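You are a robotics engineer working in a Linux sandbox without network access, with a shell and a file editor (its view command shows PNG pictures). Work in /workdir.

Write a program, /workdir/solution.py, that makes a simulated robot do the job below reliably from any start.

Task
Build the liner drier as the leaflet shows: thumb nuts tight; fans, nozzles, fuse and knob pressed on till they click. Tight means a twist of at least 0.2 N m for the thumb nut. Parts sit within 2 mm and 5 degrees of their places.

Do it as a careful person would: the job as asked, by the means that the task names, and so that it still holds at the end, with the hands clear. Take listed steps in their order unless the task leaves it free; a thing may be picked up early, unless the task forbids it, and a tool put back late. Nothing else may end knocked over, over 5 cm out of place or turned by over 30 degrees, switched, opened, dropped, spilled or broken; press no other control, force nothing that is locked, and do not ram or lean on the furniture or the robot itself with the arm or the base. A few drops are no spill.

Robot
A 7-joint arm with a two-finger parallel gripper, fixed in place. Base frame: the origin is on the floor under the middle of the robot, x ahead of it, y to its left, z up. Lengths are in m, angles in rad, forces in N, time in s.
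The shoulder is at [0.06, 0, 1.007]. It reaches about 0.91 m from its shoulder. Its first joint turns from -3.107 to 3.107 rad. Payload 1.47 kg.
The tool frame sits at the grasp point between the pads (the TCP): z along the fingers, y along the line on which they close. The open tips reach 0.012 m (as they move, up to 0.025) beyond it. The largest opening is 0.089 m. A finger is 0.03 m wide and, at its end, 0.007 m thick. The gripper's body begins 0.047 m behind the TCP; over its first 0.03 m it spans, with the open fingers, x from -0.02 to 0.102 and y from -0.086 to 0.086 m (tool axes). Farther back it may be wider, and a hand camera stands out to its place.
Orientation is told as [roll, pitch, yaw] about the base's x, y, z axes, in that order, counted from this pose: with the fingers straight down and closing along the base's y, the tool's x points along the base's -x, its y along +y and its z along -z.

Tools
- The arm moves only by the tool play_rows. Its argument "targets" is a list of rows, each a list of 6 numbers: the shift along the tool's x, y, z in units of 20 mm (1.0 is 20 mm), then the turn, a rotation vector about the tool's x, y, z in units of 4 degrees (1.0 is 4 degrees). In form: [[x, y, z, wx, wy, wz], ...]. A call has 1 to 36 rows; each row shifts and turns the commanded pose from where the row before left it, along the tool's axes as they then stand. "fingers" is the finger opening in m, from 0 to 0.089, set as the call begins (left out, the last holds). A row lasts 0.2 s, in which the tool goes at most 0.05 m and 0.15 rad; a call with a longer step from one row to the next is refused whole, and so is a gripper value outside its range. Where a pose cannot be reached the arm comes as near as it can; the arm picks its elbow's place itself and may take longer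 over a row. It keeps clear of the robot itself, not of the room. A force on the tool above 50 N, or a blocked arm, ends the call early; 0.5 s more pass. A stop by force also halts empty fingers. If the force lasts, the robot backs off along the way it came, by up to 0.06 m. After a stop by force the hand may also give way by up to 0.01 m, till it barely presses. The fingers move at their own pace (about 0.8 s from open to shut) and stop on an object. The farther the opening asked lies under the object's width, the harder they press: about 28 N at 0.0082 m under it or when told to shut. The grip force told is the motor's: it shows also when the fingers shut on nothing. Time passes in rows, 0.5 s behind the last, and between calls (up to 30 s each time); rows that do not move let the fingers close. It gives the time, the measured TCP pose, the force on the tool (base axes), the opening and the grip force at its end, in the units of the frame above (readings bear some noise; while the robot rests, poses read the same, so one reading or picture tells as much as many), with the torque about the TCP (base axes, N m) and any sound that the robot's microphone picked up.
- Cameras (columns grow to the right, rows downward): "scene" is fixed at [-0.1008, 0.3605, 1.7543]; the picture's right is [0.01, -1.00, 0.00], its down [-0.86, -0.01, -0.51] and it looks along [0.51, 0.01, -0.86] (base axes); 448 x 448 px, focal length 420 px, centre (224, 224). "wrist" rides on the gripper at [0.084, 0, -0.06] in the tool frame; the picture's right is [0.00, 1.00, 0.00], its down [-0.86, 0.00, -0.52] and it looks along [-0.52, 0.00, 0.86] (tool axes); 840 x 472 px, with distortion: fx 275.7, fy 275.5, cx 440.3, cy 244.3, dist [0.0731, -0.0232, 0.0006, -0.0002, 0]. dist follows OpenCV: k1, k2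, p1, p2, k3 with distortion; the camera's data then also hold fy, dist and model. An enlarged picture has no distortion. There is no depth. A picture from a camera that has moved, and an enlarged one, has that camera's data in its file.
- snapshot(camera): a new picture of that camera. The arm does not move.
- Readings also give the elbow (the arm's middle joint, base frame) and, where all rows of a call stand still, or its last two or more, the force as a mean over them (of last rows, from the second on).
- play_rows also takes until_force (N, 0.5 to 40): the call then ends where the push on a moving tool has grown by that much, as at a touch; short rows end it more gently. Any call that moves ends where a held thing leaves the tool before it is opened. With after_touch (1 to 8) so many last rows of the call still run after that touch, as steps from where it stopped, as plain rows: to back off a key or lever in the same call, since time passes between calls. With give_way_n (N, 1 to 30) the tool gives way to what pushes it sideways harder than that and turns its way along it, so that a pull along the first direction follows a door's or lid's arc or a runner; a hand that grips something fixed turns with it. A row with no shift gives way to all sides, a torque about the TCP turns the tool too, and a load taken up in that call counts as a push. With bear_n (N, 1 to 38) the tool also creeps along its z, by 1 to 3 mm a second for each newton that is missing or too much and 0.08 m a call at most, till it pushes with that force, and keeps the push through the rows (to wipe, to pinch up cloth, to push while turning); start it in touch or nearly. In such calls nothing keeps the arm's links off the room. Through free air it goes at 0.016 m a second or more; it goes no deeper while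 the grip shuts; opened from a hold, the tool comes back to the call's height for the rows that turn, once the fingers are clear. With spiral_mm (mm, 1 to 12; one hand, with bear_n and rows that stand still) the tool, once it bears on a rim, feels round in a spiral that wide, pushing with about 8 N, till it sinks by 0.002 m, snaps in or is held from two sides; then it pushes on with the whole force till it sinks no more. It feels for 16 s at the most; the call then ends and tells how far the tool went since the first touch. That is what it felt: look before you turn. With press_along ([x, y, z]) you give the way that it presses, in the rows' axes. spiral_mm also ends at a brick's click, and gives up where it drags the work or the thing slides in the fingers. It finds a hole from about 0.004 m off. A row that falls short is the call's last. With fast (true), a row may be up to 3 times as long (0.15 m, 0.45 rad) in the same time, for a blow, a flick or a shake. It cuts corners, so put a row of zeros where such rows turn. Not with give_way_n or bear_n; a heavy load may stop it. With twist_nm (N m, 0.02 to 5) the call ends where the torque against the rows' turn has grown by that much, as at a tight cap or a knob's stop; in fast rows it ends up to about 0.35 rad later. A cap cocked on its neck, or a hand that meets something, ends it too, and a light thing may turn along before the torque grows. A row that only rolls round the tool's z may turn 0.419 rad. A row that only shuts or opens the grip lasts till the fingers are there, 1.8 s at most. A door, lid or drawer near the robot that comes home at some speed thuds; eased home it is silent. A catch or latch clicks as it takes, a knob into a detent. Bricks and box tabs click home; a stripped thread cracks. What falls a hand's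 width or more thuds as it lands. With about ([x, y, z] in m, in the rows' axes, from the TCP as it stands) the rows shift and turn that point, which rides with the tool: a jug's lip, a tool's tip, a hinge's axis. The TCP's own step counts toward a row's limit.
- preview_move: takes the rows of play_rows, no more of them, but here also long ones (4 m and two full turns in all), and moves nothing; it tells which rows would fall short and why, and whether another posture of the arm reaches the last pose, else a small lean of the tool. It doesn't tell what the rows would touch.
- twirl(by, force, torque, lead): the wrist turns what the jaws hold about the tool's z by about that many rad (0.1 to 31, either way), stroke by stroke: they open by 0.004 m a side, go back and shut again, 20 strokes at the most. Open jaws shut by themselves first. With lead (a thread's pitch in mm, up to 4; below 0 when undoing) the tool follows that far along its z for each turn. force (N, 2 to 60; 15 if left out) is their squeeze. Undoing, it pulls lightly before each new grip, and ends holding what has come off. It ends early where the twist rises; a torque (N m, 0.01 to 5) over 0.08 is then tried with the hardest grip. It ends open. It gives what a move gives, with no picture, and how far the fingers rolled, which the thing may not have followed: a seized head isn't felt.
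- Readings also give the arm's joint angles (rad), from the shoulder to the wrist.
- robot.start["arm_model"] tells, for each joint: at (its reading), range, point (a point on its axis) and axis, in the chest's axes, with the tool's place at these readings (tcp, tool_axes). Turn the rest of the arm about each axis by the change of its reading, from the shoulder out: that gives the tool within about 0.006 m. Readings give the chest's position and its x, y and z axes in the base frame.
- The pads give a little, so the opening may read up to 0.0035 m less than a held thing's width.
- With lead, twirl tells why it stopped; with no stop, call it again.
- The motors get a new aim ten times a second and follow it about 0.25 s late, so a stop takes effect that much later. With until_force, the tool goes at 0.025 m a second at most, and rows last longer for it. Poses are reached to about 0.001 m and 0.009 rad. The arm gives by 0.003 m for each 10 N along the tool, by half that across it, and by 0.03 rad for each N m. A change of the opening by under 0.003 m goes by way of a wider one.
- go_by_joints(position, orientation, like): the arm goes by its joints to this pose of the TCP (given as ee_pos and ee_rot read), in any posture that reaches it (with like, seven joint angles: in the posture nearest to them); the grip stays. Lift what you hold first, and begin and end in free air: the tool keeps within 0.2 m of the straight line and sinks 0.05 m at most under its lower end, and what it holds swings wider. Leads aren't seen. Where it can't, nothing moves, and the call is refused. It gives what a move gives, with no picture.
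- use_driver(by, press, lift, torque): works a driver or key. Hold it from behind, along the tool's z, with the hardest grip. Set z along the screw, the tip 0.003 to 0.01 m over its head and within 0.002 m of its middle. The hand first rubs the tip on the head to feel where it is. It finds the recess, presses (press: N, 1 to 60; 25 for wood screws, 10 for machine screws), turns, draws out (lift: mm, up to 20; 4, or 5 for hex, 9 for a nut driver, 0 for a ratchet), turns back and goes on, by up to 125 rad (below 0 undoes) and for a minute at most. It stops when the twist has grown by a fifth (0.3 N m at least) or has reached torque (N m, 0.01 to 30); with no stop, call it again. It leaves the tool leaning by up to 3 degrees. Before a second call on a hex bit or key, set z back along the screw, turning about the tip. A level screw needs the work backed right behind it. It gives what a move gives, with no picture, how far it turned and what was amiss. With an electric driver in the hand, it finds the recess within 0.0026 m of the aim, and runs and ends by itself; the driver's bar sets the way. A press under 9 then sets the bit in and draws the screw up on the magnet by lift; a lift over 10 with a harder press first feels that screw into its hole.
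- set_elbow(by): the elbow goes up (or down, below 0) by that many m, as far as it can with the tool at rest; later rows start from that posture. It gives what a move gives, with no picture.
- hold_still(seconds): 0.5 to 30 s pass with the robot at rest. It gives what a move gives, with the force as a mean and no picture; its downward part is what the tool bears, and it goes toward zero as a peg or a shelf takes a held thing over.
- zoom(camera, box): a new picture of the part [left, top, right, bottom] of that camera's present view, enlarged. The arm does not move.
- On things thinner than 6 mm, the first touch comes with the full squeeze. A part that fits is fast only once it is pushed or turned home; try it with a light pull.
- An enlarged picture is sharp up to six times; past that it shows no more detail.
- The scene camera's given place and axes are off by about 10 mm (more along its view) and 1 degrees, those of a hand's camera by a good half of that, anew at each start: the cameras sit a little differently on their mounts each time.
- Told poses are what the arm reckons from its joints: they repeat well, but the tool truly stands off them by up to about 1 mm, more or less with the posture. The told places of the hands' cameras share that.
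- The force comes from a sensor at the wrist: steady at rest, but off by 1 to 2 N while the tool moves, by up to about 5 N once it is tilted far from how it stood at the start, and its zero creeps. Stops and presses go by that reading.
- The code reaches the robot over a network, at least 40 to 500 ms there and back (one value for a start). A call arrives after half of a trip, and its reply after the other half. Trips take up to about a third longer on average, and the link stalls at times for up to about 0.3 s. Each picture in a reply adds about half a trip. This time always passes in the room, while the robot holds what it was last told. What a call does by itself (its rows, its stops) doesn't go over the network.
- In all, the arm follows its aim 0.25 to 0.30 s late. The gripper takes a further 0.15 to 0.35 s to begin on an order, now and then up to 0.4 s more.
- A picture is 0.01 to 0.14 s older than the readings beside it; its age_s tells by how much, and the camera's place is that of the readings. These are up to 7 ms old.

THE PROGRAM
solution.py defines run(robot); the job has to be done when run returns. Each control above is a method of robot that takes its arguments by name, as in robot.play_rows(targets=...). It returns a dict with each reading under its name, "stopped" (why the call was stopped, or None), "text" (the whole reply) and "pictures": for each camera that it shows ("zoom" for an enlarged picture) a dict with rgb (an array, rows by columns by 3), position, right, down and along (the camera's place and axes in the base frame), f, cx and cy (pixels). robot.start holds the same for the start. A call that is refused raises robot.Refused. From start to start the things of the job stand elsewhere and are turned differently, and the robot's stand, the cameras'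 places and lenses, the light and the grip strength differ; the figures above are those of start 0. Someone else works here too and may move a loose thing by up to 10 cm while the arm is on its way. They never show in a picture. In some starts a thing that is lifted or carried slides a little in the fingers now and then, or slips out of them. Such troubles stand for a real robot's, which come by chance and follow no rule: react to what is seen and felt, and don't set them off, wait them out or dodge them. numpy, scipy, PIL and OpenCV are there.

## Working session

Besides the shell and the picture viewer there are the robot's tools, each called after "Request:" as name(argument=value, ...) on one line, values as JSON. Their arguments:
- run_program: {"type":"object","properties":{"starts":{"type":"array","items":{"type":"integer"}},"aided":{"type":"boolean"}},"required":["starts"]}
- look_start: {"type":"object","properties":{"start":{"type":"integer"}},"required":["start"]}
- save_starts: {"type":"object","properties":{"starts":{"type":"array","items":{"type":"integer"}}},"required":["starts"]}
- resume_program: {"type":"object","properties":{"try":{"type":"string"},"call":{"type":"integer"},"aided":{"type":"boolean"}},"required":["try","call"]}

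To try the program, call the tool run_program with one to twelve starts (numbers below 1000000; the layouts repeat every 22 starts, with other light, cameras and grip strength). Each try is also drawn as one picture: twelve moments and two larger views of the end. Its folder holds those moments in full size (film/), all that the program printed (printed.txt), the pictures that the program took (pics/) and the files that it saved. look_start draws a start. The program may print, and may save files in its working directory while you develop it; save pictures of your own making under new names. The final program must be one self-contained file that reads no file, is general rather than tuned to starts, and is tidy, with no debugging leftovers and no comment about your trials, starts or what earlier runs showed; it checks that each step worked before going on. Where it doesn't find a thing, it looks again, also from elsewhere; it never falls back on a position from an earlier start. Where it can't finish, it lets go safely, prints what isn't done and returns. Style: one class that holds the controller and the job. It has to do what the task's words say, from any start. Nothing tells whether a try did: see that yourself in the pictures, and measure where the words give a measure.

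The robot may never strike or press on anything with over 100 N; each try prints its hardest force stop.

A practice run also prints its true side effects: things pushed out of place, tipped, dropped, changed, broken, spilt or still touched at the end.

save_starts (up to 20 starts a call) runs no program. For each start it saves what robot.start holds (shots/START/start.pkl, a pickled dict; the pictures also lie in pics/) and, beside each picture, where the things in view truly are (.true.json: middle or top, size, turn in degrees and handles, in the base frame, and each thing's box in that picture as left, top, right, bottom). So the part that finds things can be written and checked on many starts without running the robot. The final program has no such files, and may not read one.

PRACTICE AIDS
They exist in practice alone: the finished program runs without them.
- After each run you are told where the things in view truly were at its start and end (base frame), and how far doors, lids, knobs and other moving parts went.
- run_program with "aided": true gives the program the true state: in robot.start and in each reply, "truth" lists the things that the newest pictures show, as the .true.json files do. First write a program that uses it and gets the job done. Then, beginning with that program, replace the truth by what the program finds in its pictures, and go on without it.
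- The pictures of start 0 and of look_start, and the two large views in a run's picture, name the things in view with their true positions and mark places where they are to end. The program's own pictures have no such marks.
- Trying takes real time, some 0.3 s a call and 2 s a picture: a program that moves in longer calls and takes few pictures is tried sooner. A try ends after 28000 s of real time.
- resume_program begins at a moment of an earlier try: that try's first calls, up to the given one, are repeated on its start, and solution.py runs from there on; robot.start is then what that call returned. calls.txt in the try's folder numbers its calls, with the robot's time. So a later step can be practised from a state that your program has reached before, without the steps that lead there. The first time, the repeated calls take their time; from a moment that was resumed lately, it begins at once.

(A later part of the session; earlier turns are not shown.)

```bash
cd /workdir && cat src/h_job.py
```

```text
# ---------------------------------------------------------------- the job

def step(kind, at, height, entry, finish=None, carrier=None, short=0):
    """One line of the leaflet: the part's seat on the base, how far over it the fit begins (mm), how the part is made
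    fast, the kind of part that it goes onto, and how far over its seat the fingers leave it to slide or be screwed on."""
    seat = pose(np.r_[at, height] * MM)
    return Record(kind=kind, seat=seat, entry=entry * MM, finish=finish, carrier=carrier, short=short * MM)


def rests_on(job, other):
    return other.kind is job.carrier and norm((other.seat - job.seat)[:2, 3]) < 0.01


STEPS = [*[step(MOTOR, (x, 0), -17.7, 17.7, short=7) for x in WELLS],
         *[step(FAN, (x, 0), 20.3, 12, "click", MOTOR) for x in WELLS],
         *[step(DUCT, (x, 0), 0, 7.8) for x in WELLS],
         step(BAR, (0, 0), 4, 22.2),
         *[step(NUT, (x, 0), 12.8, 13.4, "screw", short=5) for x in STUDS],
         step(KNOB, KNOB_SHAFT, 0.5, 11.6, "click"), step(FUSE, FUSE_HOLE, -16, 16, "click"), step(FILTER, SLOT, -17.7, 17.7),
         *[step(BARREL, (x, 0), 57.5, 8.5, None, DUCT) for x in WELLS],
         *[step(NOZZLE, (x, 0), 85.5, 8.5, "click", BARREL) for x in WELLS]]
SCANS = (np.linspace(-0.43, 0.6, 9), 0.4), (np.linspace(-0.47, 0.68, 12), 0.33)
LEVEL = 0.01, 0.01, 0.001, 0.004, 0.004, 0.1  # how far the base may lie from where it is sought, as fit() takes it
GIVE = np.array([0.15, 0.15, 0.3]) * MM
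NUT_PITCH, NUT_TIGHT, TWIRL_STROKE = 1.0, 0.2, 2.6
NUT_TORQUES = 0.3, 0.26, 0.23, NUT_TIGHT, 0.1  # asked for in turn, as long as the pads slip on the nut
NUT_OPENING, NUT_HOLD = 0.035, 0.0047  # the tips take a nut this far over its underside, so that the fingers pass the ducts
MOVES_PER_STEP = 25


class Builder:
    """The controller and the job. A RuntimeError is a mishap that another attempt may mend; a LookupError ends the job."""

    def __init__(self, robot):
        self.robot, self.fast, self.sprung = robot, False, False
        self.site = self.maps = self.cast = self.held = self.lost_near = None
        self.loose, self.seated, self.unsure = [], [], []
        self.note(robot.start)
        self.lens = robot.start["pictures"]["wrist"]
        self.mount, self.correction = inv(self.tool) @ make_view(self.lens).told, np.eye(4)

    # -------- moving

    def note(self, reply):
        self.tool = pose(reply["ee_pos"], Rotation.from_euler("xyz", reply["ee_rot"]).as_matrix() @ DOWN)
        self.width, self.force = reply["grip_width"], np.array(reply["wrist_force"])
        self.elbow, self.wrist_angle = reply["elbow"], reply["joint angles"][6]
        snap, pop = (str(reply.get("heard")).rfind(sound) for sound in ("snap", "pop"))
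        if snap != pop:  # a part snaps as it clicks home and pops as it springs loose; then it has to come off to click anew
            self.fast, self.sprung = snap > pop, pop > snap
        return reply

    def play(self, path, stride=0.04, **options):
        """Goes through the poses in straight lines, in rows no longer than stride. Tells whether a touch ended that."""
        rows, last = [], self.tool
        for target in path:
            change = np.r_[(target - last)[:3, 3], turn_of(target @ inv(last))]
            count = int(max(norm(change[:3]) / stride, norm(change[3:]) / 0.13) * 0.999) + 1
            for _ in range(count):
                move, last = inv(last) @ nudged(last, change / count), nudged(last, change / count)
                rows.append(np.r_[move[:3, 3] / 0.02, turn_of(move) / rad(4)].tolist())
        for first in range(0, len(rows), 36):
            stopped = self.note(self.robot.play_rows(targets=rows[first:first + 36], **options))["stopped"]
            self.check_hold()
            if stopped and not options.keys() & {"until_force", "bear_n"}:
                self.regain()
                raise RuntimeError(f"the arm was stopped: {stopped}")
            if stopped:
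                return True
        return False

    def settle(self, goal):
        """Takes up the joints' play, to stand as exactly as may be at a pose close by."""
        for _ in range(3):
            if norm((goal - self.tool)[:3, 3]) > 0.0004 or norm(turn_of(goal @ inv(self.tool))) > 0.01:
                self.play([goal], 0.005)

    def set_fingers(self, opening):
        self.note(self.robot.play_rows(targets=[[0] * 6], fingers=min(opening, 0.089)))

    def load_points(self):
        """Points on the hand and on what it holds, in the tool's frame."""
        points = skin(finger_blocks(0.089)[:4] + finger_blocks(0.03)[:2] + hand_blocks(0.089), 0.025)
        return np.vstack([points, carry(inv(self.held.grip), skin_of(self.held.kind.form, 0.008))]) if self.held else points

    def travel(self, goal, opening=None):
        """Takes the tool to a pose, over all that is on the bench. Empty fingers go to the opening on the way."""
        goal, options = within_reach(goal), {} if self.held or opening is None else {"fingers": opening}
        self.play(route(self.maps, self.tool, goal, self.load_points()), **options)
        if posture(self.tool[None]).elbow[0, 2] > self.elbow[2] + 0.012:
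            self.note(self.robot.set_elbow(by=0.15))
        if norm((goal - self.tool)[:3, 3]) > 0.01:
            self.regain()
            raise RuntimeError("the arm didn't get where it was sent")

    def check_hold(self):
        if self.held and self.width < 0.5 * self.held.width:
            self.lost_near, self.held = self.held_body()[1][:3, 3], None
            raise RuntimeError("the part has slipped out of the fingers")

    def regain(self):
        """Lifts the tool gently clear of the bench and takes up the posture that the plans count on."""
        if self.tool[2, 3] < 1.0:
            self.play([within_reach(shifted(self.tool, Z * (1.02 - self.tool[2, 3])))], 0.01, until_force=20)
        terms = arm_terms(self.tool)
        home = tool_from([terms[0], 0.42, 1.08, 0, 0, np.clip(terms[5], -1.5, 1.5)])
        try:
            self.note(self.robot.go_by_joints(position=home[:3, 3].tolist(), like=np.array(elbow_up_joints(home)).tolist(),
                                              orientation=Rotation.from_matrix(home[:3, :3] @ DOWN).as_euler("xyz").tolist()))
        except self.robot.Refused:
            self.note(self.robot.set_elbow(by=0.3))

    # -------- taking pictures

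    def look(self, points):
        """An enlarged picture from the hand camera that takes in the points."""
        lens, local = self.lens, carry(inv(self.tool @ self.mount @ self.correction), points)
        flat = np.clip(local[:, :2] / np.maximum(local[:, 2:], 0.01), -1.5, 1.5)
        square = np.sum(flat ** 2, axis=1, keepdims=True)
        pixels = flat * (1 + lens["dist"][0] * square + lens["dist"][1] * square ** 2) * lens["f"] + [lens["cx"], lens["cy"]]
        size = np.array(lens["rgb"].shape[1::-1])
        low, high = np.clip(pixels.min(axis=0), 0, size), np.clip(pixels.max(axis=0), 0, size)
        half = size / 2 * max(np.max((high - low) / size), 1 / 6)
        middle = np.clip((low + high) / 2, half, size - half)
        box = np.rint(np.r_[middle - half, middle + half]).astype(int).tolist()
        picture = self.robot.zoom(camera="wrist", box=box)["pictures"]["zoom"]
        view = make_view(picture, [(shape(*finger_blocks(self.width)), self.tool)])
        view.camera, view.cast = view.told @ self.correction, self.cast
        return view

    def look_at(self, bodies, margin):
        points = np.vstack([carry(place, skin_of(form, 0.008)) for form, place in bodies])
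        return self.look(np.vstack([points + axis * margin for axis in (X, -X, Y, -Y)]))

    def look_around(self, point, radius):
        return self.look(point + heading(np.arange(12) * np.pi / 6) * radius)

    def viewpoints(self, target, distance, slants):
        """Tool poses that the arm can take and that show the target from this far, and their lines of sight."""
        axes = np.array([tool_from([bearing(target), 1, 0, x, -y, roll])[:3, :3] for y in (-0.3, 0, 0.2, 0.4, 0.6, 0.8)
                         for x in (-0.3, 0, 0.3) for roll in np.linspace(-2.4, 2.4, 17)] * len(slants))
        slants = np.repeat(slants, len(axes) // len(slants))
        sights = axes[:, :, 2] * np.cos(slants)[:, None] - axes[:, :, 0] * np.sin(slants)[:, None]
        tools = np.array(list(map(pose, target - distance * sights - axes @ self.mount[:3, 3], axes)))
        arm = posture(tools)
        good = (arm.spare > 0.015) & (arm.span > 0.27) & (np.abs(arm.roll) < ROLL_LIMIT) & (arm.twist < 0.9) & (arm.bend > 0.3)
        good &= norm(tools[:, :2, 3] - SHOULDER[:2], axis=1) > 0.24
        good &= headroom(self.maps.wide, self.maps.bench, tools, self.load_points()) > 0.03
        return tools[good], sights[good]

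    def effort(self, tools):
        return 0.5 * Rotation.from_matrix(self.tool[:3, :3].T @ tools[:, :3, :3]).magnitude() + angle_between(tools[:, :3, 2], -Z)

    def circle_over(self, target, distance, count):
        """Takes the camera to so many places from which it sees the target, each from another side, and yields at each."""
        (tools, sights), used = self.viewpoints(target, distance, (0.15, 0.35)), []
        for _ in range(count if len(tools) else 0):
            cost = 0.3 * self.effort(tools) + 2 * np.abs(angle_between(sights, -Z) - 0.3 * bool(used))
            choice = (cost + sum(3 * np.maximum(0.45 - angle_between(sights, sight), 0) for sight in used)).argmin()
            used.append(sights[choice])
            self.travel(tools[choice], 0.089)
            yield

    def scan(self, stations, distance):
        """Views from above of the bench's whole length."""
        views, bench = [], self.maps.bench
        for station in stations[::-1] if carry(inv(bench), self.tool[:3, 3])[0] > 0 else stations:
            tools, sights = self.viewpoints(carry(bench, X * station), distance, (0.1, 0.22))
            if len(tools):
                cost = 2 * angle_between(sights, -Z) - 3 * np.abs(tools[:, :3, 1] @ bench[:3, 1]) + 0.3 * self.effort(tools)
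                self.travel(tools[cost.argmin()], 0.089)
                views.append(self.look(carry(bench, X * station + np.array([X * 0.15, -X * 0.15, Y * 0.27, -Y * 0.27]))))
        return views

    def views_of_work(self, count):
        """Views from so many sides of the base and what is built on it."""
        bodies = self.built(self.site.base) + [(SLAB, self.site.base)]
        return [self.look_at(bodies, 0.02) for _ in self.circle_over(self.site.base[:3, 3], 0.3, count)]

    # -------- keeping track of things

    def calibrate(self, base, scan):
        """Finds out how the camera sits on the hand, from views of the base with the hand turned four ways."""
        views, self.correction = [], np.eye(4)
        for roll, lean, slant in ((2.2, 0, 0.4), (0.8, 0.45, 0.45), (-0.8, 0, 0.4), (-2.2, 0.3, 0.4)):
            tools, _ = self.viewpoints(base[:3, 3], 0.25, (slant,))
            if len(tools):
                terms = np.array([arm_terms(tool) for tool in tools])
                self.travel(tools[(np.abs(terms[:, 5] - roll) + 2 * norm(terms[:, 3:5] - [0, -lean], axis=1)).argmin()])
                views.append(self.look(carry(base, np.array([[x, y, 0] for x in (-0.125, 0.125) for y in (-0.06, 0.06)]))))
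        result = camera_error(views + showing(scan, base, 2), base)
        self.correction = result.error
        for view in scan:
            view.camera = view.told @ self.correction
        return result

    def survey(self):
        """Finds the bench, the base and the parts."""
        bench = find_bench(make_view(self.robot.start["pictures"]["scene"]))
        if bench is None:
            self.regain()
            bench = find_bench(make_view(self.robot.snapshot(camera="scene")["pictures"]["scene"]))
        if bench is None:
            raise LookupError("the bench with the parts isn't to be seen")
        back = np.arange(MAP_SIZE[1], dtype=np.float32) * CELL + MAP_CORNER[1]
        self.maps = Record(bench=bench, wide=np.tile(np.clip(BENCH_TOP + (back - 0.17) * 2.5, 0.86, 1.1), (MAP_SIZE[0], 1)))
        self.regain()
        for stations, distance in SCANS:
            self.correction = np.eye(4)
            views = self.scan(stations, distance)
            self.cast = np.median([cast_of(view.rgb) for view in views], axis=0)
            for view in views:
                view.cast = self.cast
            base = find_base(views, bench)
            result = base and self.calibrate(base.pose, views)
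            if result and result.views >= 3:
                self.site = survey_site(views, bench)
                stand_base(self.site, result.base)
                self.review(views)
                return self.search()
        raise LookupError("the drier's base isn't to be found")

    def bodies(self, apart_from=None):
        """The loose and the seated parts as (shape, pose)."""
        return [(part.kind.form, part.pose) for part in self.loose if part is not apart_from] + self.built(self.site.base)

    def built(self, base, apart_from=None):
        return [(job.kind.form, base @ job.seat) for job in self.seated if job is not apart_from]

    def remap(self):
        stand_base(self.site, self.site.base)
        self.maps = obstacles(self.site, self.bodies())

    def missing(self):
        known = [part.kind for part in self.loose + self.seated + [self.held] if part]
        return {kind.name: kind.count - sum(other is kind for other in known) for kind in KINDS}

    def all_found(self):
        return not any(count for name, count in self.missing().items() if name != RING.name)

    def review(self, views, around=None):
        """Strikes off the loose parts that the views show to be gone, and looks in them for all that are missing."""
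        site = self.site
        for part in list(self.loose):
            form, screens = part.kind.form, self.bodies(part) + [(SLAB, site.base), *site.tall]
            clear = [view for view in views if inside(view, project(view, carry(part.pose, skin_of(form, 0.008)))[0]).all()
                     and len(visible_edges(form, part.pose, view, screens)) > 0.4 * len(form.edges)]
            fits = [fit(form, part.pose, [view], (1.5, 0.8, 0.5), (0.002,) * 3 + (0.1,) * 3, screens) for view in clear]
            if fits and max(result.share for result in fits) < 0.27:
                self.forget(part)
        area = (-0.5, 0.75), (-0.22, 0.3)
        if around is not None:
            area = [(middle - 0.22, middle + 0.22) for middle in carry(inv(site.bench), around)[:2]]
        if any(self.missing().values()):
            self.loose += find_parts(site, views, self.missing(), self.bodies(), shifted(site.bench, Z * 0.004), *area)
        if not self.all_found() and len(views) > 1:
            wanted = {**self.missing(), RING.name: 0}
            self.loose += find_parts(site, views, wanted, self.bodies(), site.base, (-0.15, 0.15), (-0.085, 0.085))
< truncated lines 259-411 >
...plan):
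        """Takes the part up as planned, unless what it sees on the way calls for another plan."""
        part, variant = plan.part, inv(plan.part.pose) @ plan.start

        def grasp():
            """The planned grip on the part as it now shows: if need be, raised or drawn in a little, or not turned along."""
            tool, planned = part.pose @ variant @ plan.grip, plan.start @ plan.grip
            frames = [tool[:3, :3], planned[:3, :3]][:1 + (norm(turn_of(tool @ inv(planned))) < rad(6))]
            tools = np.array([pose(tool[:3, 3] + Z * up - heading(bearing(tool[:3, 3])) * back, axes)
                              for axes in frames for back in (0, 0.0015, 0.003) for up in (0, 0.001, 0.002)])
            return next(iter(tools[np.isfinite(strain(plan.maps, pose(Z * 0.0005) @ tools, plan.width, plan.opening))]), None)

        view = self.approach(part, plan.start @ plan.grip, plan.opening)
        if not view or grasp() is None:
            return
        self.play([grasp() @ pose(-Z * HOVER)], 0.025)
        tool = grasp() if self.locate(part, [view, self.look_at([(part.kind.form, part.pose)], 0.012)]) else None
        if tool is None:
            return
        touched = self.play([tool @ pose(-Z * 0.004)], 0.005, until_force=5) or self.play([tool], 0.001, until_force=5)
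        self.forget(part)
        if not touched or norm((tool - self.tool)[:3, 3]) < 0.002:
            self.set_fingers(0)
        if abs(self.width - plan.width + 0.001) > (0.008 if plan.loose else 0.0035):
            self.set_fingers(plan.opening)
            self.withdraw()
            raise RuntimeError("the fingers didn't close on the part")
        offset = inv(part.pose @ variant @ plan.grip) @ self.tool
        offset[1, 3] = 0
        self.held = Record(kind=part.kind, grip=plan.grip @ offset, width=plan.width, exact=not plan.loose, known=False, tries=0)
        self.maps, self.lost_near = plan.maps, None
        self.play([shifted(self.tool, Z * 0.01), shifted(self.tool, Z * HOVER)], 0.015)
        self.measure_grip()

    def choose_goal(self, job, seat_too):
        """The best goal for the part as it is now held, and whether that is its seat."""
        held, seat = self.held, self.site.base @ shifted(job.seat, Z * job.short)
        for goals, _ in islice(stages(self.site, self.maps, held.kind, self.held_body()[1], seat), 0 if seat_too else 1, None):
            for lift in (0.001, 0.003 if goals.final else 0.005):
                eased = Record(**{**vars(goals), "poses": pose(Z * lift) @ goals.poses, "steepest": goals.steepest + rad(3)})
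                costs, ends = best_goals(self.maps, eased, held.grip[None], held.width)
                if np.isfinite(costs[0]):
                    return shifted(ends[0], -Z * (lift if goals.final else 0.001)), goals.final
        spot = next(iter(free_spots(self.site, self.maps, 1)), self.tool[:3, 3])
        place = turn(Z * (bearing(spot) - bearing(self.tool[:3, 3]))) @ self.held_body()[1][:3, :3]
        return rested(self.site, held.kind.form, pose(spot - place @ held.kind.form.middle, place)), False

    def unload(self, idle):
        """Backs off till the arm no longer presses."""
        for _ in range(2):
            push = (self.force - idle) @ self.tool[:3, :3]
            if norm(push) > 2.5:
                self.play([self.tool @ pose(push * GIVE)])

    def let_go(self):
        opening, self.held = max(self.width, self.held.width) + 2 * FINGER_GAP, None
        for _ in range(3):
            if self.width < min(opening, 0.089) - 0.003:
                self.set_fingers(opening)

    def withdraw(self):
        self.play([self.tool @ pose(-Z * 0.01), self.tool @ pose(-Z * HOVER)], 0.015)

    def put_down(self, goal):
        """Sets the held part down on the bench."""
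        held = self.held
        self.travel(shifted(goal, Z * (0.03 if held.known else 0.06)) @ held.grip)
        self.measure_grip()
        tool, idle = goal @ held.grip, self.force
        if norm(turn_of(tool @ inv(self.tool))) > 0.3:
            raise RuntimeError("the part has swung in the fingers")
        if not self.play([shifted(tool, Z * 0.004)], 0.004, until_force=4):
            self.play([shifted(tool, -Z * 0.001)], 0.001, until_force=3)
        self.unload(idle)
        self.loose.append(Record(kind=held.kind, pose=rested(self.site, held.kind.form, squared(held.kind, self.held_body()[1]))))
        self.let_go()
        self.remap()
        self.withdraw()

    # -------- building parts in

    def line_up(self, job, local):
        """Looks at the held part and at its goal on the base, and gives the goal's pose as it shows from here."""
        form, base = self.held.kind.form, self.site.base
        at_entry = form, shifted(base @ local, Z * (job.entry - job.short))
        views = [self.look_at([(SLAB, base)], 0.005), self.look_at([self.held_body(), at_entry], 0.008)]
        self.measure_grip(views[1])
        base = self.measure_base(views, self.held_body())
        goal = base @ local
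        for other in self.seated:
            if rests_on(job, other):
                hold, screens = (0.001, 0.001, 1e-4, 0.003, 0.003, 0.01), [self.held_body(), (SLAB, base)]
                seen = fit(other.kind.form, base @ other.seat, views, (1, 0.5, 0.25), hold, screens)
                goal = shifted(goal, (seen.pose[:3, 3] - goal[:3, 3]) * [1, 1, 0])
        return goal

    def press(self, force, **options):
        """Bears straight down with this force."""
        self.play([self.tool] * 8, bear_n=force, press_along=(-self.tool[2, :3]).tolist(), **options)

    def insert(self, job, goal):
        """Brings the held part into its fit, and presses it if it is to click. Tells whether it is in far enough to be let go."""
        held, local, entry = self.held, inv(self.site.base) @ goal, job.entry - job.short
        sunk = -headroom(self.maps.near, self.site.bench, goal[None], skin_of(held.kind.form, 0.004))[0]
        clear = max(entry + 0.02, sunk + 0.012)
        held.tries, self.fast, self.sprung = held.tries + 1, False, False
        self.travel(shifted(goal, Z * clear) @ held.grip)
        goal = self.line_up(job, local)
        tool = goal @ held.grip
        cost = strain(self.maps, shifted(tool, Z * 0.004)[None], held.width, round(held.width + 2 * FINGER_GAP, 3))[0]
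        if not held.known or np.isinf(cost) or norm(turn_of(tool @ inv(self.tool))) > 0.1:
            return False

        def gap():
            return (self.held_body()[1] - goal)[2, 3]

        self.play([shifted(tool, Z * clear)])
        idle = self.force
        if not self.play([shifted(tool, Z * (entry + 0.002))], 0.004, until_force=4):
            self.settle(shifted(tool, Z * (entry + 0.002)))
            beyond = 0 if job.kind is MOTOR else 0.006 if job.kind is NUT else 0.003
            self.play([shifted(tool, -Z * beyond)], 0.001, until_force=4)
        if abs(gap() - entry) < 0.004:
            self.press(8, spiral_mm=3)
        if abs(gap()) > 0.003 and not self.fast:
            self.measure_grip()
        if job.finish == "click" and (self.fast or gap() < entry - 0.003):
            for force in (8, 12, 16):
                self.press(force, give_way_n=2)
                if self.fast:
                    break
            else:
                self.measure_grip()
        self.unload(idle)
        upside_down = job.kind is NUT and gap() < -0.003  # it looks the same either way up, but then its thread doesn't catch
        entered = self.fast or gap() < (entry - 0.003 if job.finish == "click" else max(0.003, entry - 0.008))
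        if entered and not upside_down and not self.sprung:
            return True
        self.play([shifted(self.tool, Z * (max(entry - gap(), 0) + 0.005))], 0.005)
        if upside_down:
            held.grip = turned_over(NUT) @ held.grip
        return False

    def come_over(self, point, opening):
        """Takes the upright hand to where its finger tips stand a little over the point. Gives the pose that has them at it."""
        terms = arm_terms(pose(point + Z * tip_reach(opening), DOWN))
        tools = np.array([tool_from([*terms[:3], 0, 0, roll]) for roll in np.linspace(-2.4, 2.4, 17)])
        tool = tools[(np.minimum(strain(self.maps, tools, opening, opening), 9) + 0.1 * self.effort(tools)).argmin()]
        self.travel(shifted(tool, Z * 0.03), opening)
        return tool

    def twist(self, torque):
        """Turns the nut between the fingers till it bears this torque, and notes if it does. Tells whether the pads
        slipped on it short of that, which may show only in strokes that end early."""
        for _ in range(4):
            reply = self.note(self.robot.twirl(by=30, force=15, torque=torque, lead=NUT_PITCH))
            self.fast = "torque asked for" in str(reply["stopped"])
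            if reply["stopped"] or reply["fingers rolled"] < TWIRL_STROKE * (reply["strokes"] - 1):
                return not reply["stopped"] or "slip" in reply["stopped"]
        return False

    def screw(self):
        """Screws the nut between the fingers tight, then lifts the hand and turns the wrist back from its end."""
        for torque in NUT_TORQUES:
            if not self.twist(torque):
                break
        if self.fast and torque < NUT_TIGHT:
            self.unsure.append(NUT.name)
        if self.width < NUT_OPENING - 0.003:
            self.set_fingers(NUT_OPENING)
        self.withdraw()
        self.play([self.tool @ pose(axes=turn(Z * (np.clip(self.wrist_angle, -2, 2) - self.wrist_angle)))])

    def make_fast(self, job, place):
        """For a part that sits in its fit but isn't fast: screws it on once more, or presses it home with the finger tips."""
        if job.finish == "screw":
            self.play([self.come_over(place[:3, 3] + Z * NUT_HOLD, NUT_OPENING)], 0.004, until_force=4)
            self.screw()
        else:
            tool, idle = self.come_over(place[:3, 3] + Z * job.kind.form.high[2], 0), self.force
            self.play([shifted(tool, -Z * 0.003)], 0.002, until_force=4)
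            for force in (12, 20, 28):
                if not self.fast:
                    self.press(force)
            self.unload(idle)
            self.withdraw()

    def finish(self, job):
        """Deals with a part that has left the fingers at its seat, and tells whether the step is done.
        A part that isn't home and can't be made fast counts as loose again."""
        for chance in (True, True, False):
            seen = self.check_seat(job)
            sure = self.fast or not job.finish
            if self.sprung and job.finish == "click":
                break
            if seen.home and not sure and job.kind is NUT and not chance:
                seen.pose = seen.pose @ turned_over(NUT)
            elif seen.home and (sure or not chance) or self.fast and job.finish == "click":
                self.seated.append(job)
                self.unsure += [] if sure else [job.kind.name]
                self.lost_near = None
                self.remap()
                return True
            if not (chance and job.finish and seen.entered):
                break
            self.make_fast(job, seen.pose)
        if seen.share > 0.4:
            self.loose.append(seen)
            self.lost_near = None
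        self.remap()
        return False

    def attempt(self, job):
        """One move toward getting a step done. Tells whether it is done."""
        if not self.held:
            at_seat = self.lost_near is not None and norm((self.lost_near - carry(self.site.base, job.seat[:3, 3]))[:2]) < 0.015
            if at_seat and self.missing()[job.kind.name] and self.finish(job):
                return True
            if self.lost_near is not None:
                self.search()
            if not any(part.kind is job.kind for part in self.loose):
                raise LookupError(f"no {job.kind.name} is to be found")
            self.fast, plan = False, self.plan(job)
            if plan:
                self.pick(plan)
            else:
                self.shove(job)
        if not self.held:
            return False
        goal, final = self.choose_goal(job, self.held.known and self.held.tries < 3)
        if not final:
            self.put_down(goal)
        if not final or not self.insert(job, goal):
            return False
        self.lost_near = self.held_body()[1][:3, 3]
        self.let_go()
        if job.finish == "screw":
            upright = swing(self.tool[:3, 2], -Z) @ self.tool[:3, :3]
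            self.settle(pose(self.lost_near + Z * (NUT_HOLD + tip_reach(NUT_OPENING)), upright))
            self.screw()
        else:
            self.withdraw()
        return self.finish(job)

    def do(self, job):
        self.fast = self.sprung = False
        if self.missing()[job.kind.name]:
            self.lost_near = carry(self.site.base, job.seat[:3, 3])
        for _ in range(MOVES_PER_STEP):
            try:
                if self.attempt(job):
                    return
            except (RuntimeError, self.robot.Refused) as mishap:
                print(f"{job.kind.name}: {mishap}")
        raise LookupError(f"the {job.kind.name} wouldn't go into its place")

    def undone(self):
        return [job for job in STEPS if not any(job is other for other in self.seated)]

    def check_work(self):
        """Strikes off the steps whose parts no longer sit in their places. One that is in place vouches for those under it."""
        views = self.views_of_work(2)
        for job in self.seated[::-1]:
            covered = job.kind is FAN or any(rests_on(other, job) for other in self.seated)
            if not covered and not self.inspect(job, views, [job.seat]).home and not self.check_seat(job).home:
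                self.seated = [other for other in self.seated if other is not job]

    def stand_clear(self):
        """Sets down what is still in the fingers, and lifts the hand away from the work."""
        for _ in range(3):
            try:
                if self.held:
                    self.put_down(self.choose_goal(self.undone()[0], False)[0])
                return self.regain()
            except (RuntimeError, self.robot.Refused) as mishap:
                print(f"standing clear: {mishap}")

    def build(self):
        try:
            self.survey()
            for _ in range(2):
                if self.undone():
                    for job in self.undone():
                        self.do(job)
                    self.check_work()
        except (LookupError, RuntimeError, self.robot.Refused) as trouble:
            print(f"Stopped: {trouble}.")
        self.stand_clear()
        undone = [job.kind.name for job in self.undone()]
        print(f"Not in place: {', '.join(undone)}." if undone else "All parts of the liner drier are in place.")
        if self.unsure:
            print(f"In place, but not heard to click or felt to be tight: {', '.join(self.unsure)}.")


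def run(robot):
    Builder(robot).build()
```

```bash
cd /workdir && sed -n 255,415p src/h_job.py
```

```text
            self.loose += find_parts(site, views, self.missing(), self.bodies(), shifted(site.bench, Z * 0.004), *area)
        if not self.all_found() and len(views) > 1:
            wanted = {**self.missing(), RING.name: 0}
            self.loose += find_parts(site, views, wanted, self.bodies(), site.base, (-0.15, 0.15), (-0.085, 0.085))
        self.remap()

    def forget(self, part):
        self.loose = [other for other in self.loose if other is not part]
        self.lost_near = part.pose[:3, 3]

    def seek_astray(self, views, level, rows):
        for kind in KINDS:
            sought = views and kind is not RING and self.missing()[kind.name]
            part = sought and find_astray(self.site, kind, views, self.bodies(), level, rows)
            if part:
                self.loose.append(part)
                self.remap()

    def search(self):
        """Looks for the missing parts: from three sides where one was last seen, then on the base, then all over the bench."""
        if self.lost_near is not None and not self.all_found():
            views, around = [], np.r_[self.lost_near[:2], BENCH_TOP]
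            for _ in self.circle_over(around, 0.33, 3):
                views.append(self.look_around(around, 0.17))
                if len(views) > 1:
                    self.review(views, around)
                if self.all_found():
                    break
            self.seek_astray(views, pose(around - Z * 0.008, self.site.bench[:3, :3]), (-0.12, -0.04, 0.04, 0.12))
            if not self.all_found():
                self.seek_astray(self.views_of_work(3), self.site.base, (-0.04, 0.04))
        for stations, distance in SCANS:
            if not self.all_found():
                self.review(self.scan(stations, distance))
        self.lost_near = None

    def locate(self, part, views):
        """Measures a loose part again, and forgets it if it isn't there. Tells whether it lies about as it was thought to."""
        form, middle, screens = part.kind.form, pose(part.kind.form.middle), self.bodies(part) + [(SLAB, self.site.base)]
        leans = tilts([15, 30], 30) if part.kind.round else [turn(part.pose[:3, 0] * angle) for angle in rad([-25, -12, 12, 25])]
        guesses = [nudged(part.pose @ middle, np.r_[0, 0, 0, turn_of(lean)]) @ inv(middle) for lean in leans]
        guesses = [rested(self.site, form, guess) for guess in guesses]
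        seen = best_fit(self.site, part.kind, [part.pose] + guesses * (len(views) == 1), views, screens, 3)
        if seen.share < 0.3 or distance(part.kind, seen.pose, part.pose) > 0.002:
            near = fit(form, part.pose, views, (1, 0.5, 0.3), (0.001,) * 3 + (0.03,) * 3, screens)
            seen = near if near.share > max(seen.share, 0.45) else seen
        if part.kind.round:
            seen.pose[:3, :3] = swing(part.pose[:3, 2], seen.pose[:3, 2]) @ part.pose[:3, :3]
        same = seen.share > 0.3 and distance(part.kind, seen.pose, part.pose) < 0.006
        if same or seen.share > 0.45:
            part.pose = seen.pose
        else:
            self.forget(part)
        if not same:
            self.remap()
        return same

    def held_body(self):
        return self.held.kind.form, self.tool @ inv(self.held.grip)

    def measure_grip(self, view=None):
        """Measures how the held part sits in the fingers, in which it may have slid or swung."""
        held, view = self.held, view or self.look_at([self.held_body()], 0.012)
        screens = view.screens + [(SLAB, self.site.base)] + self.built(self.site.base)
        screens = [(screen, inv(self.tool) @ at) for screen, at in screens]
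        view = Record(**{**vars(view), "camera": inv(self.tool) @ view.camera, "screens": screens})
        seen = fit_held(held.kind.form, inv(held.grip), view, held.width, -self.tool[2, :3], held.exact)
        held.grip, held.known = inv(seen.pose), held.exact or seen.share > 0.36
        return seen

    def measure_base(self, views, body):
        """The base's pose as the views show it past this body. If it has been moved, the maps follow."""
        seen = fit(BASE, self.site.base, views, (2, 1, 0.5, 0.25), LEVEL, self.bodies() + [body])
        if seen.share < 0.3:
            self.refind_base()
            raise RuntimeError("the base wasn't where it was thought to be")
        if norm(carry(seen.pose, SLAB.edges[:, :3]) - carry(self.site.base, SLAB.edges[:, :3]), axis=1).max() > 0.003:
            self.site.base = seen.pose
            self.remap()
        return seen.pose

    def refind_base(self):
        middle = self.site.base[:3, 3]
        views = [self.look_around(middle, 0.25) for _ in self.circle_over(middle, 0.38, 3)]
        fits = [fit(BASE, place, views, (6, 3, 1.5, 0.8, 0.5), LEVEL, self.built(place))
                for place in [self.site.base] + base_guesses(views, self.site.bench)]
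        seen = max(fits, key=lambda result: result.share)
        if seen.share > 0.3:
            self.site.base = seen.pose
            self.remap()

    def inspect(self, job, views, guesses):
        """The step's part as the views show it near its seat, with whether it has entered its fit and whether it is home."""
        base = self.measure_base(views, (job.kind.form, self.site.base @ job.seat))
        screens, hold = self.built(base, job) + [(SLAB, base)], (0.001, 0.001, 0.005, 0.05, 0.05, 0.05)
        fits = [fit(job.kind.form, base @ guess, views, (3, 1.5, 0.8, 0.4, 0.2), hold, screens) for guess in guesses]
        seen = max(fits, key=lambda result: result.share * (1.15 if result is fits[0] else 1))
        error, share = inv(base @ job.seat) @ seen.pose, seen.share * colour_match(job.kind, seen.pose, views, screens)
        lean, aside, height = angle_between(error[:3, 2], Z), norm(error[:2, 3]), error[2, 3]
        return Record(kind=job.kind, pose=seen.pose, share=share,
                      home=share > 0.35 and max(aside, height, -0.6 * height) < 0.0025 and lean < rad(5),
                      entered=share > 0.35 and aside < 0.003 and height < job.entry - 0.002 and lean < rad(9))

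    def check_seat(self, job):
        """Looks whether the step's part sits in its place: from where the hand is, and then from two more sides."""
        def pictures():
            base = self.site.base
            return [self.look_at([(SLAB, base)], 0.005), self.look_at([(job.kind.form, base @ job.seat)], 0.015)]

        seen = self.inspect(job, pictures(), [job.seat])
        if not seen.home:
            views = [view for _ in self.circle_over(carry(self.site.base, job.seat[:3, 3]), 0.25, 2) for view in pictures()]
            guesses = [shifted(job.seat, Z * job.entry * share) @ pose(axes=lean)
                       for share in (0, 0.5, 1) for lean in tilts([0, 12], 18)]
            seen = self.inspect(job, views, guesses)
        return seen

    # -------- handling loose parts

    def plan(self, job):
        """The part to take for this step and the way to move it, or None if none can be gripped where it lies."""
        parts = [part for part in self.loose if part.kind is job.kind]
        maps = [obstacles(self.site, self.bodies(part)) for part in parts]
        seat = self.site.base @ shifted(job.seat, Z * job.short)
        for choices in zip_longest(*[stages(self.site, others, job.kind, part.pose, seat) for part, others in zip(parts, maps)]):
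            plans = [(best_transfer(others, job.kind, part.pose, *choice), part, others)
                     for part, others, choice in zip(parts, maps, choices) if choice]
            plans = [Record(**vars(plan), part=part, maps=others) for plan, part, others in plans if plan]
            if plans:
                return min(plans, key=lambda plan: plan.cost)
        return None

    def approach(self, part, tool, opening):
        """Goes to a pose short of the tool's, and looks whether the part and those round it lie as they did.
        Gives the close view if they do."""
        self.travel(tool @ pose(-Z * 0.11), opening)
        self.review([self.look_around(part.pose[:3, 3], 0.14)], part.pose[:3, 3])
        view = self.lost_near is None and self.look_at([(part.kind.form, part.pose)], 0.012)
        return view and self.locate(part, [view]) and view

    def shove(self, job):
        """Pushes a part with the shut finger tips to where it can be gripped."""
        for part in self.loose:
            plan = part.kind is job.kind and best_shove(self.site, obstacles(self.site, self.bodies(part)), part.kind, part.pose)
            if plan:
                break
        else:
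            raise LookupError(f"the {job.kind.name} can't be reached")
        if self.approach(part, plan.start, 0):
            self.play([shifted(plan.start, Z * 0.03)], 0.025)
            if self.play([plan.start], 0.003, until_force=4):
                self.play([shifted(self.tool, Z * 0.002)])
            self.play([shifted(self.tool, (plan.end - plan.start)[:3, 3])], 0.004, until_force=8)
            self.forget(part)
            self.play([shifted(self.tool, Z * 0.003 - plan.way * 0.005), shifted(self.tool, Z * HOVER - plan.way * 0.005)], 0.015)

    def pick(self, plan):
        """Takes the part up as planned, unless what it sees on the way calls for another plan."""
        part, variant = plan.part, inv(plan.part.pose) @ plan.start

        def grasp():
```

```bash
cd /workdir && cat src/d_arm.py src/e_map.py && cat t51.py && grep -n "def hand_blocks" -A22 src/b_models.py; grep -n "def finger_blocks" -A14 src/b_models.py; ls runs | tail -20
```

```text
# ---------------------------------------------------------------- the arm

SHOULDER = np.array([0.06, 0, 1.007])
UPPER_ARM, FOREARM, FOREARM_BEND, WRIST_OFFSET, HAND_LENGTH = 0.2977, 0.3511, 0.2225, 0.076, 0.247
DOWN = np.diag([-1.0, 1, -1])
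OUTWARD = np.diag([1.0, -1, -1])
ROLL_LIMIT = 2.65


def bearing(points):
    return np.arctan2(points[..., 1], points[..., 0] - SHOULDER[0])


def arm_terms(tool):
    """A tool pose as seen along the arm: bearing, radius, height, lean (two numbers) and roll. With no roll
    the camera faces away from the robot; joint 7 ends shortly before it faces the robot."""
    origin = tool[:3, 3]
    local = turn(-Z * bearing(origin)) @ tool[:3, :3]
    lean = swing(-Z, local[:, 2])
    side, joint = lean.T @ local[:, 0], posture(tool[None]).roll[0]
    return np.r_[bearing(origin), np.hypot(*(origin - SHOULDER)[:2]), origin[2], turn_of(lean)[:2],
                 joint + wrap(np.arctan2(side[1], side[0]) - joint)]


def tool_from(terms):
    angle, radius, height, lean_x, lean_y, roll = terms
    return pose(heading(angle) * radius + [SHOULDER[0], 0, height],
                turn(Z * angle) @ turn([lean_x, lean_y, 0]) @ turn(Z * roll) @ OUTWARD)


def posture(tools):
    """How the arm would stand, elbow up, for a stack of tool poses: its elbow, its wrist and that joint's axis, the
    length it has to spare, and the angles of joints 5, 6 and 7."""
    origin, fingers, camera_side = tools[:, :3, 3], tools[:, :3, 2], tools[:, :3, 0]
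    neck = origin - HAND_LENGTH * fingers
    forearm = unit(neck - SHOULDER) + 0.3 * Z
    for _ in range(6):
        offset = unit(forearm - fingers * np.sum(forearm * fingers, axis=1, keepdims=True))
        wrist = neck - WRIST_OFFSET * offset
        span, way = norm(wrist - SHOULDER, axis=1, keepdims=True), unit(wrist - SHOULDER)
        level = unit(np.cross(way, Z))
        along = np.clip((UPPER_ARM ** 2 - FOREARM ** 2 + span ** 2) / (2 * span), -UPPER_ARM, UPPER_ARM)
        elbow = SHOULDER + way * along + np.cross(level, way) * np.sqrt(UPPER_ARM ** 2 - along ** 2)
        link = unit(wrist - elbow)
        forearm = link * np.cos(FOREARM_BEND) - np.cross(level, link) * np.sin(FOREARM_BEND)
    hinge = np.cross(offset, fingers)
    return Record(elbow=elbow, wrist=wrist, hinge=hinge, span=span[:, 0], spare=UPPER_ARM + FOREARM - span[:, 0],
                  twist=angle_between(hinge, -level), bend=angle_between(forearm, fingers),
                  roll=np.arctan2(np.sum(hinge * camera_side, axis=1), np.sum(offset * camera_side, axis=1)))


def elbow_up_joints(tool):
    """Roughly the joint angles of the posture that posture() describes."""
    arm = posture(tool[None])
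    elbow, wrist = arm.elbow[0] - SHOULDER, arm.wrist[0] - SHOULDER
    around = np.arctan2(wrist[1], wrist[0])
    return [around, np.arctan2(elbow @ heading(around), elbow[2]) - 0.177, 0.0,
            angle_between(elbow, wrist - elbow) + 0.4, 0.0, arm.bend[0], -arm_terms(tool)[5]]


def within_reach(tool):
    """The pose, drawn in toward the robot as far as the arm needs."""
    for _ in range(60):
        if posture(tool[None]).spare[0] > 0.004:
            break
        tool = shifted(tool, -0.004 * heading(bearing(tool[:3, 3])))
    return tool


# ---------------------------------------------------------------- the height map of the bench

CELL, MAP_CORNER, MAP_SIZE = 0.002, np.array([-0.8, -0.5]), (900, 480)


def ticks(start, end, spacing):
    return np.linspace(start, end, int(np.ceil(norm(np.subtract(end, start)) / spacing)) + 1)


def skin(solids, spacing):
    """Points spread over the outside of solids. Turned ones are taken as closed at both ends."""
    clouds = []
    for solid in solids:
        if solid.profile is None:
            for axis in range(3):
                spans = [(a, b) if i == axis else ticks(a, b, spacing) for i, (a, b) in enumerate(zip(solid.low, solid.high))]
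                clouds.append(np.stack(np.meshgrid(*spans), axis=-1).reshape(-1, 3))
        else:
            corners = np.vstack([[0, solid.low[2]], solid.profile[:solid.profile[:, 1].argmax() + 1], [0, solid.high[2]]])
            for radius, height in np.vstack([ticks(a, b, spacing) for a, b in zip(corners, corners[1:])]):
                clouds.append(heading(ticks(0, 2 * np.pi, spacing / max(radius, 1e-6))) * radius + Z * height + solid.at)
    return np.vstack(clouds)


def skin_of(form, spacing):
    if spacing not in form.skins:
        form.skins[spacing] = skin(form.whole, spacing)
    return form.skins[spacing]


def cells_of(bench, points):
    flat = (points[..., :2] - bench[:2, 3]) @ bench[:2, :2]
    index = np.clip(np.rint((flat - MAP_CORNER) / CELL).astype(int), 0, np.subtract(MAP_SIZE, 1))
    return index[..., 0], index[..., 1]


def raised(heights, bench, bodies):
    """The height map with these (shape, pose) bodies added."""
    heights = heights.copy()
    for form, place in bodies:
        points = carry(place, skin_of(form, 0.7 * CELL))
        np.maximum.at(heights, cells_of(bench, points), points[:, 2].astype(np.float32))
    return heights


def widened(heights, margin):
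    size = 2 * int(round(margin / CELL)) + 1
    return cv2.dilate(heights, cv2.getStructuringElement(cv2.MORPH_ELLIPSE, (size, size)))


def headroom(heights, bench, tools, points):
    """For each of a stack of poses, how far the lowest of the points that it carries stays over the map."""
    local = inv(bench) @ tools
    local[:, :2, 3] -= MAP_CORNER - CELL / 2
    local[:, :2] /= CELL
    local[:, 2, 3] += bench[2, 3]
    x, y, z = (local[:, :3].astype(np.float32) @ np.c_[points, np.ones(len(points))].T.astype(np.float32)).transpose(1, 0, 2)
    under = heights[np.clip(x.astype(int), 0, MAP_SIZE[0] - 1), np.clip(y.astype(int), 0, MAP_SIZE[1] - 1)]
    return (z - under).min(axis=1)


def survey_site(views, guess):
    """The bench's frame with two height maps: the floor that parts lie on, and all that is fixed."""
    flat = (0.02, 0.02, 1e-5, 1e-4, 1e-4, 1)
    starts = level_guesses(views, guess, (-0.1, 0.1), (-0.1, 0.1), TABLE.edges[TABLE.edges[:, 2] < 0.2 * MM][::2],
                           rad(np.arange(-8, 8.1, 0.5)), 3, 0.004)
    bench = max((fit(TABLE, start, views, (8, 4, 2, 1), flat) for start in starts + [guess]), key=lambda r: r.share).pose
    bench = pose([*bench[:2, 3], guess[2, 3]], turn(Z * np.arctan2(bench[1, 0], bench[0, 0])))
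    x, y = np.meshgrid(*[corner + np.arange(size) * CELL for corner, size in zip(MAP_CORNER, MAP_SIZE)], indexing="ij")
    floor = np.where((x > TABLE_CORNER[0]) & (y > TABLE_CORNER[1]), bench[2, 3], bench[2, 3] - 0.1).astype(np.float32)
    low, rim = [(TABLE, bench)], rectangle((-124.5, 124.5), (-134.5, 134.5), 8)[::2]
    for side in (-0.5 * BOARD_SPACING, 0.5 * BOARD_SPACING):
        starts = level_guesses(views, bench, (side - 0.12, side + 0.12), (-0.12, 0.12), rim, rad(np.arange(-20, 20.1)), 1, 0.004)
        low += [(BOARD, fit(BOARD, start, views, (4, 2, 1), flat).pose) for start in starts]
    tall = [(form, fit(form, bench @ place, views, (12, 8, 4, 2, 1), flat).pose) for form, place in (LEAFLET, POLISHER)]
    floor = raised(floor, bench, low)
    fixed = raised(floor, bench, tall)
    for solid in BACK_ROW.solids:
        within = (x >= solid.low[0]) & (x <= solid.high[0]) & (y >= solid.low[1]) & (y <= solid.high[1])
        fixed[within] = np.maximum(fixed[within], bench[2, 3] + solid.high[2])
    return Record(bench=bench, bare_floor=floor, bare_fixed=fixed, tall=tall)


def brim(site, bodies):
    """How high a loose part may rest, with these bodies on the bench."""
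    return widened(raised(site.stand, site.bench, bodies), 0.004)


def stand_base(site, base):
    """Adds the base to the site's maps. A loose part rests no lower than the floor."""
    floor = raised(site.bare_floor, site.bench, [(SLAB, base)])
    hollow = raised(np.zeros_like(floor), site.bench, [(HOLLOWS, base)]) > 0
    site.floor = -widened(-floor - hollow * np.float32(SLAB.low[2]), 0.004)
    site.stand = raised(site.bare_floor, site.bench, [(BASE, base)])
    site.base, site.fixed = base, raised(site.bare_fixed, site.bench, [(BASE, base)])


from dev import *
import gzip
KN={k.name:k for k in KINDS}
def builder(run,i):
    st=pickle.load(gzip.open('runs/%s/state%02d.pkl'%(run,i)))
    b=Builder.__new__(Builder); b.site=Record(bench=st['site'][0],bare_floor=st['site'][1],bare_fixed=st['site'][2]); stand_base(b.site,st['site'][3])
    b.site.tall=[(f,p) for (f,_),p in zip((LEAFLET,POLISHER),st.get('tall',[]))]
    b.loose=[Record(kind=KN[k],pose=p,share=0) for k,p in st['loose']]; b.seated=STEPS[:i]; b.held=None; b.remap(); b.st=st
    return b
if __name__=='__main__':
    b=builder('031_start60',9); part=[p for p in b.loose if p.kind is KNOB][0]
    v=load('runs/031_start60/pics/434_zoom.png'); v.camera=v.told@b.st['correction']; v.cast=b.st['cast']
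    v2=load('runs/031_start60/pics/432_zoom.png'); v2.camera=v2.told@b.st['correction']; v2.cast=b.st['cast']
    b.loose.remove(part) if 0 else None
    b.loose=[p for p in b.loose if p is not part]
    ps=find_parts(b.site,[v2,v],{**b.missing(),RING.name:0},b.bodies(),shifted(b.site.bench,Z*.004),(-.5,.75),(-.22,.3))
    print(ps); part=ps[0]; b.loose.append(part); pickle.dump(part.pose,open('v/knob31.pkl','wb'))
    print(inv(b.site.base)@part.pose)
    t=time.time(); print(b.plan(STEPS[9]),time.time()-t)
    maps=obstacles(b.site,b.bodies(part))
    # which tests kill the grips?
    kind=KNOB; starts=alike(kind,part.pose); faces=BANDS['knob'][0]; T=[]
    for tip,pitch in product((0,-12,12,-24,24),rad(np.arange(-180,180,10))):
        axes=faces.axes@turn(X*rad(tip))@turn(Y*pitch)@OUTWARD
        able=np.isfinite(lean_cost(starts[:,:3,:3]@axes[:,2]))
        poses,costs,opening=grips(kind,faces,axes)
        if len(poses) and able.any(): T.append(((starts[able,None]@poses).reshape(-1,4,4),opening))
    n=np.zeros(8,int); tot=0; solo=np.zeros(6,int)
    for tools,opening in T:
        tips,fingers,hand=hand_points(faces.width,opening)
        o=lambda h,p,l,back=0: headroom(h,maps.bench,tools,p-Z*back)>l
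        M=np.array([o(maps.snug,tips,.0013),np.isfinite(arm_strain(maps,tools)),o(maps.near,hand,.005),o(maps.snug,fingers,.003),o(maps.snug,tips,.0013,.02),o(maps.near,hand,.005,HOVER)])
        tot+=len(tools); n[:6]+=np.cumprod(M,0).sum(1); solo+=(~M[:,M.sum(0)==5]).sum(1)
    print(tot,n,solo)
104:def hand_blocks(width):
105-    knuckles = max(width / 2 / MM + 42, 62)
106-    return [block((-21, 21), (-52, 52), (-80, -47)), block((-16, 16), (-knuckles, knuckles), (-95, -47)),
107-            block((-38, 38), (-55, 55), (-135, -80)), block((-52, -20), (-18, 18), (-110, -62)),
108-            block((66, 108), (-16, 16), (-85, -47)), block((30, 70), (-8, 8), (-115, -72)),
109-            block((-45, 45), (-45, 45), (-290, -135))]
110-
111-
97:def finger_blocks(width):
98-    half, tip = width / 2 / MM, tip_reach(width) / MM
99-    steps = ((0, 7, 17.5, 0, 15.5), (0, 13.5, 40, 17.5, 15.5), (0, 22, 50, 40, 16), (4, 34, 70, 50, 16))
100-    return [block((-x, x), (side * (half + inner), side * (half + outer)), (tip - back, tip - front))
101-            for inner, outer, back, front, x in steps for side in (-1, 1)]
102-
103-
104-def hand_blocks(width):
105-    knuckles = max(width / 2 / MM + 42, 62)
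106-    return [block((-21, 21), (-52, 52), (-80, -47)), block((-16, 16), (-knuckles, knuckles), (-95, -47)),
107-            block((-38, 38), (-55, 55), (-135, -80)), block((-52, -20), (-18, 18), (-110, -62)),
108-            block((66, 108), (-16, 16), (-85, -47)), block((30, 70), (-8, 8), (-115, -72)),
109-            block((-45, 45), (-45, 45), (-290, -135))]
110-
111-
028_start47
028_start49
028_start54
028_start55
028_start58
028_start59
028_start60
029_start60
030_start60
031_start60
032_start60
033_start60
034_start20
034_start21
034_start61
034_start62
034_start63
034_start66
034_start67
034_start68
```

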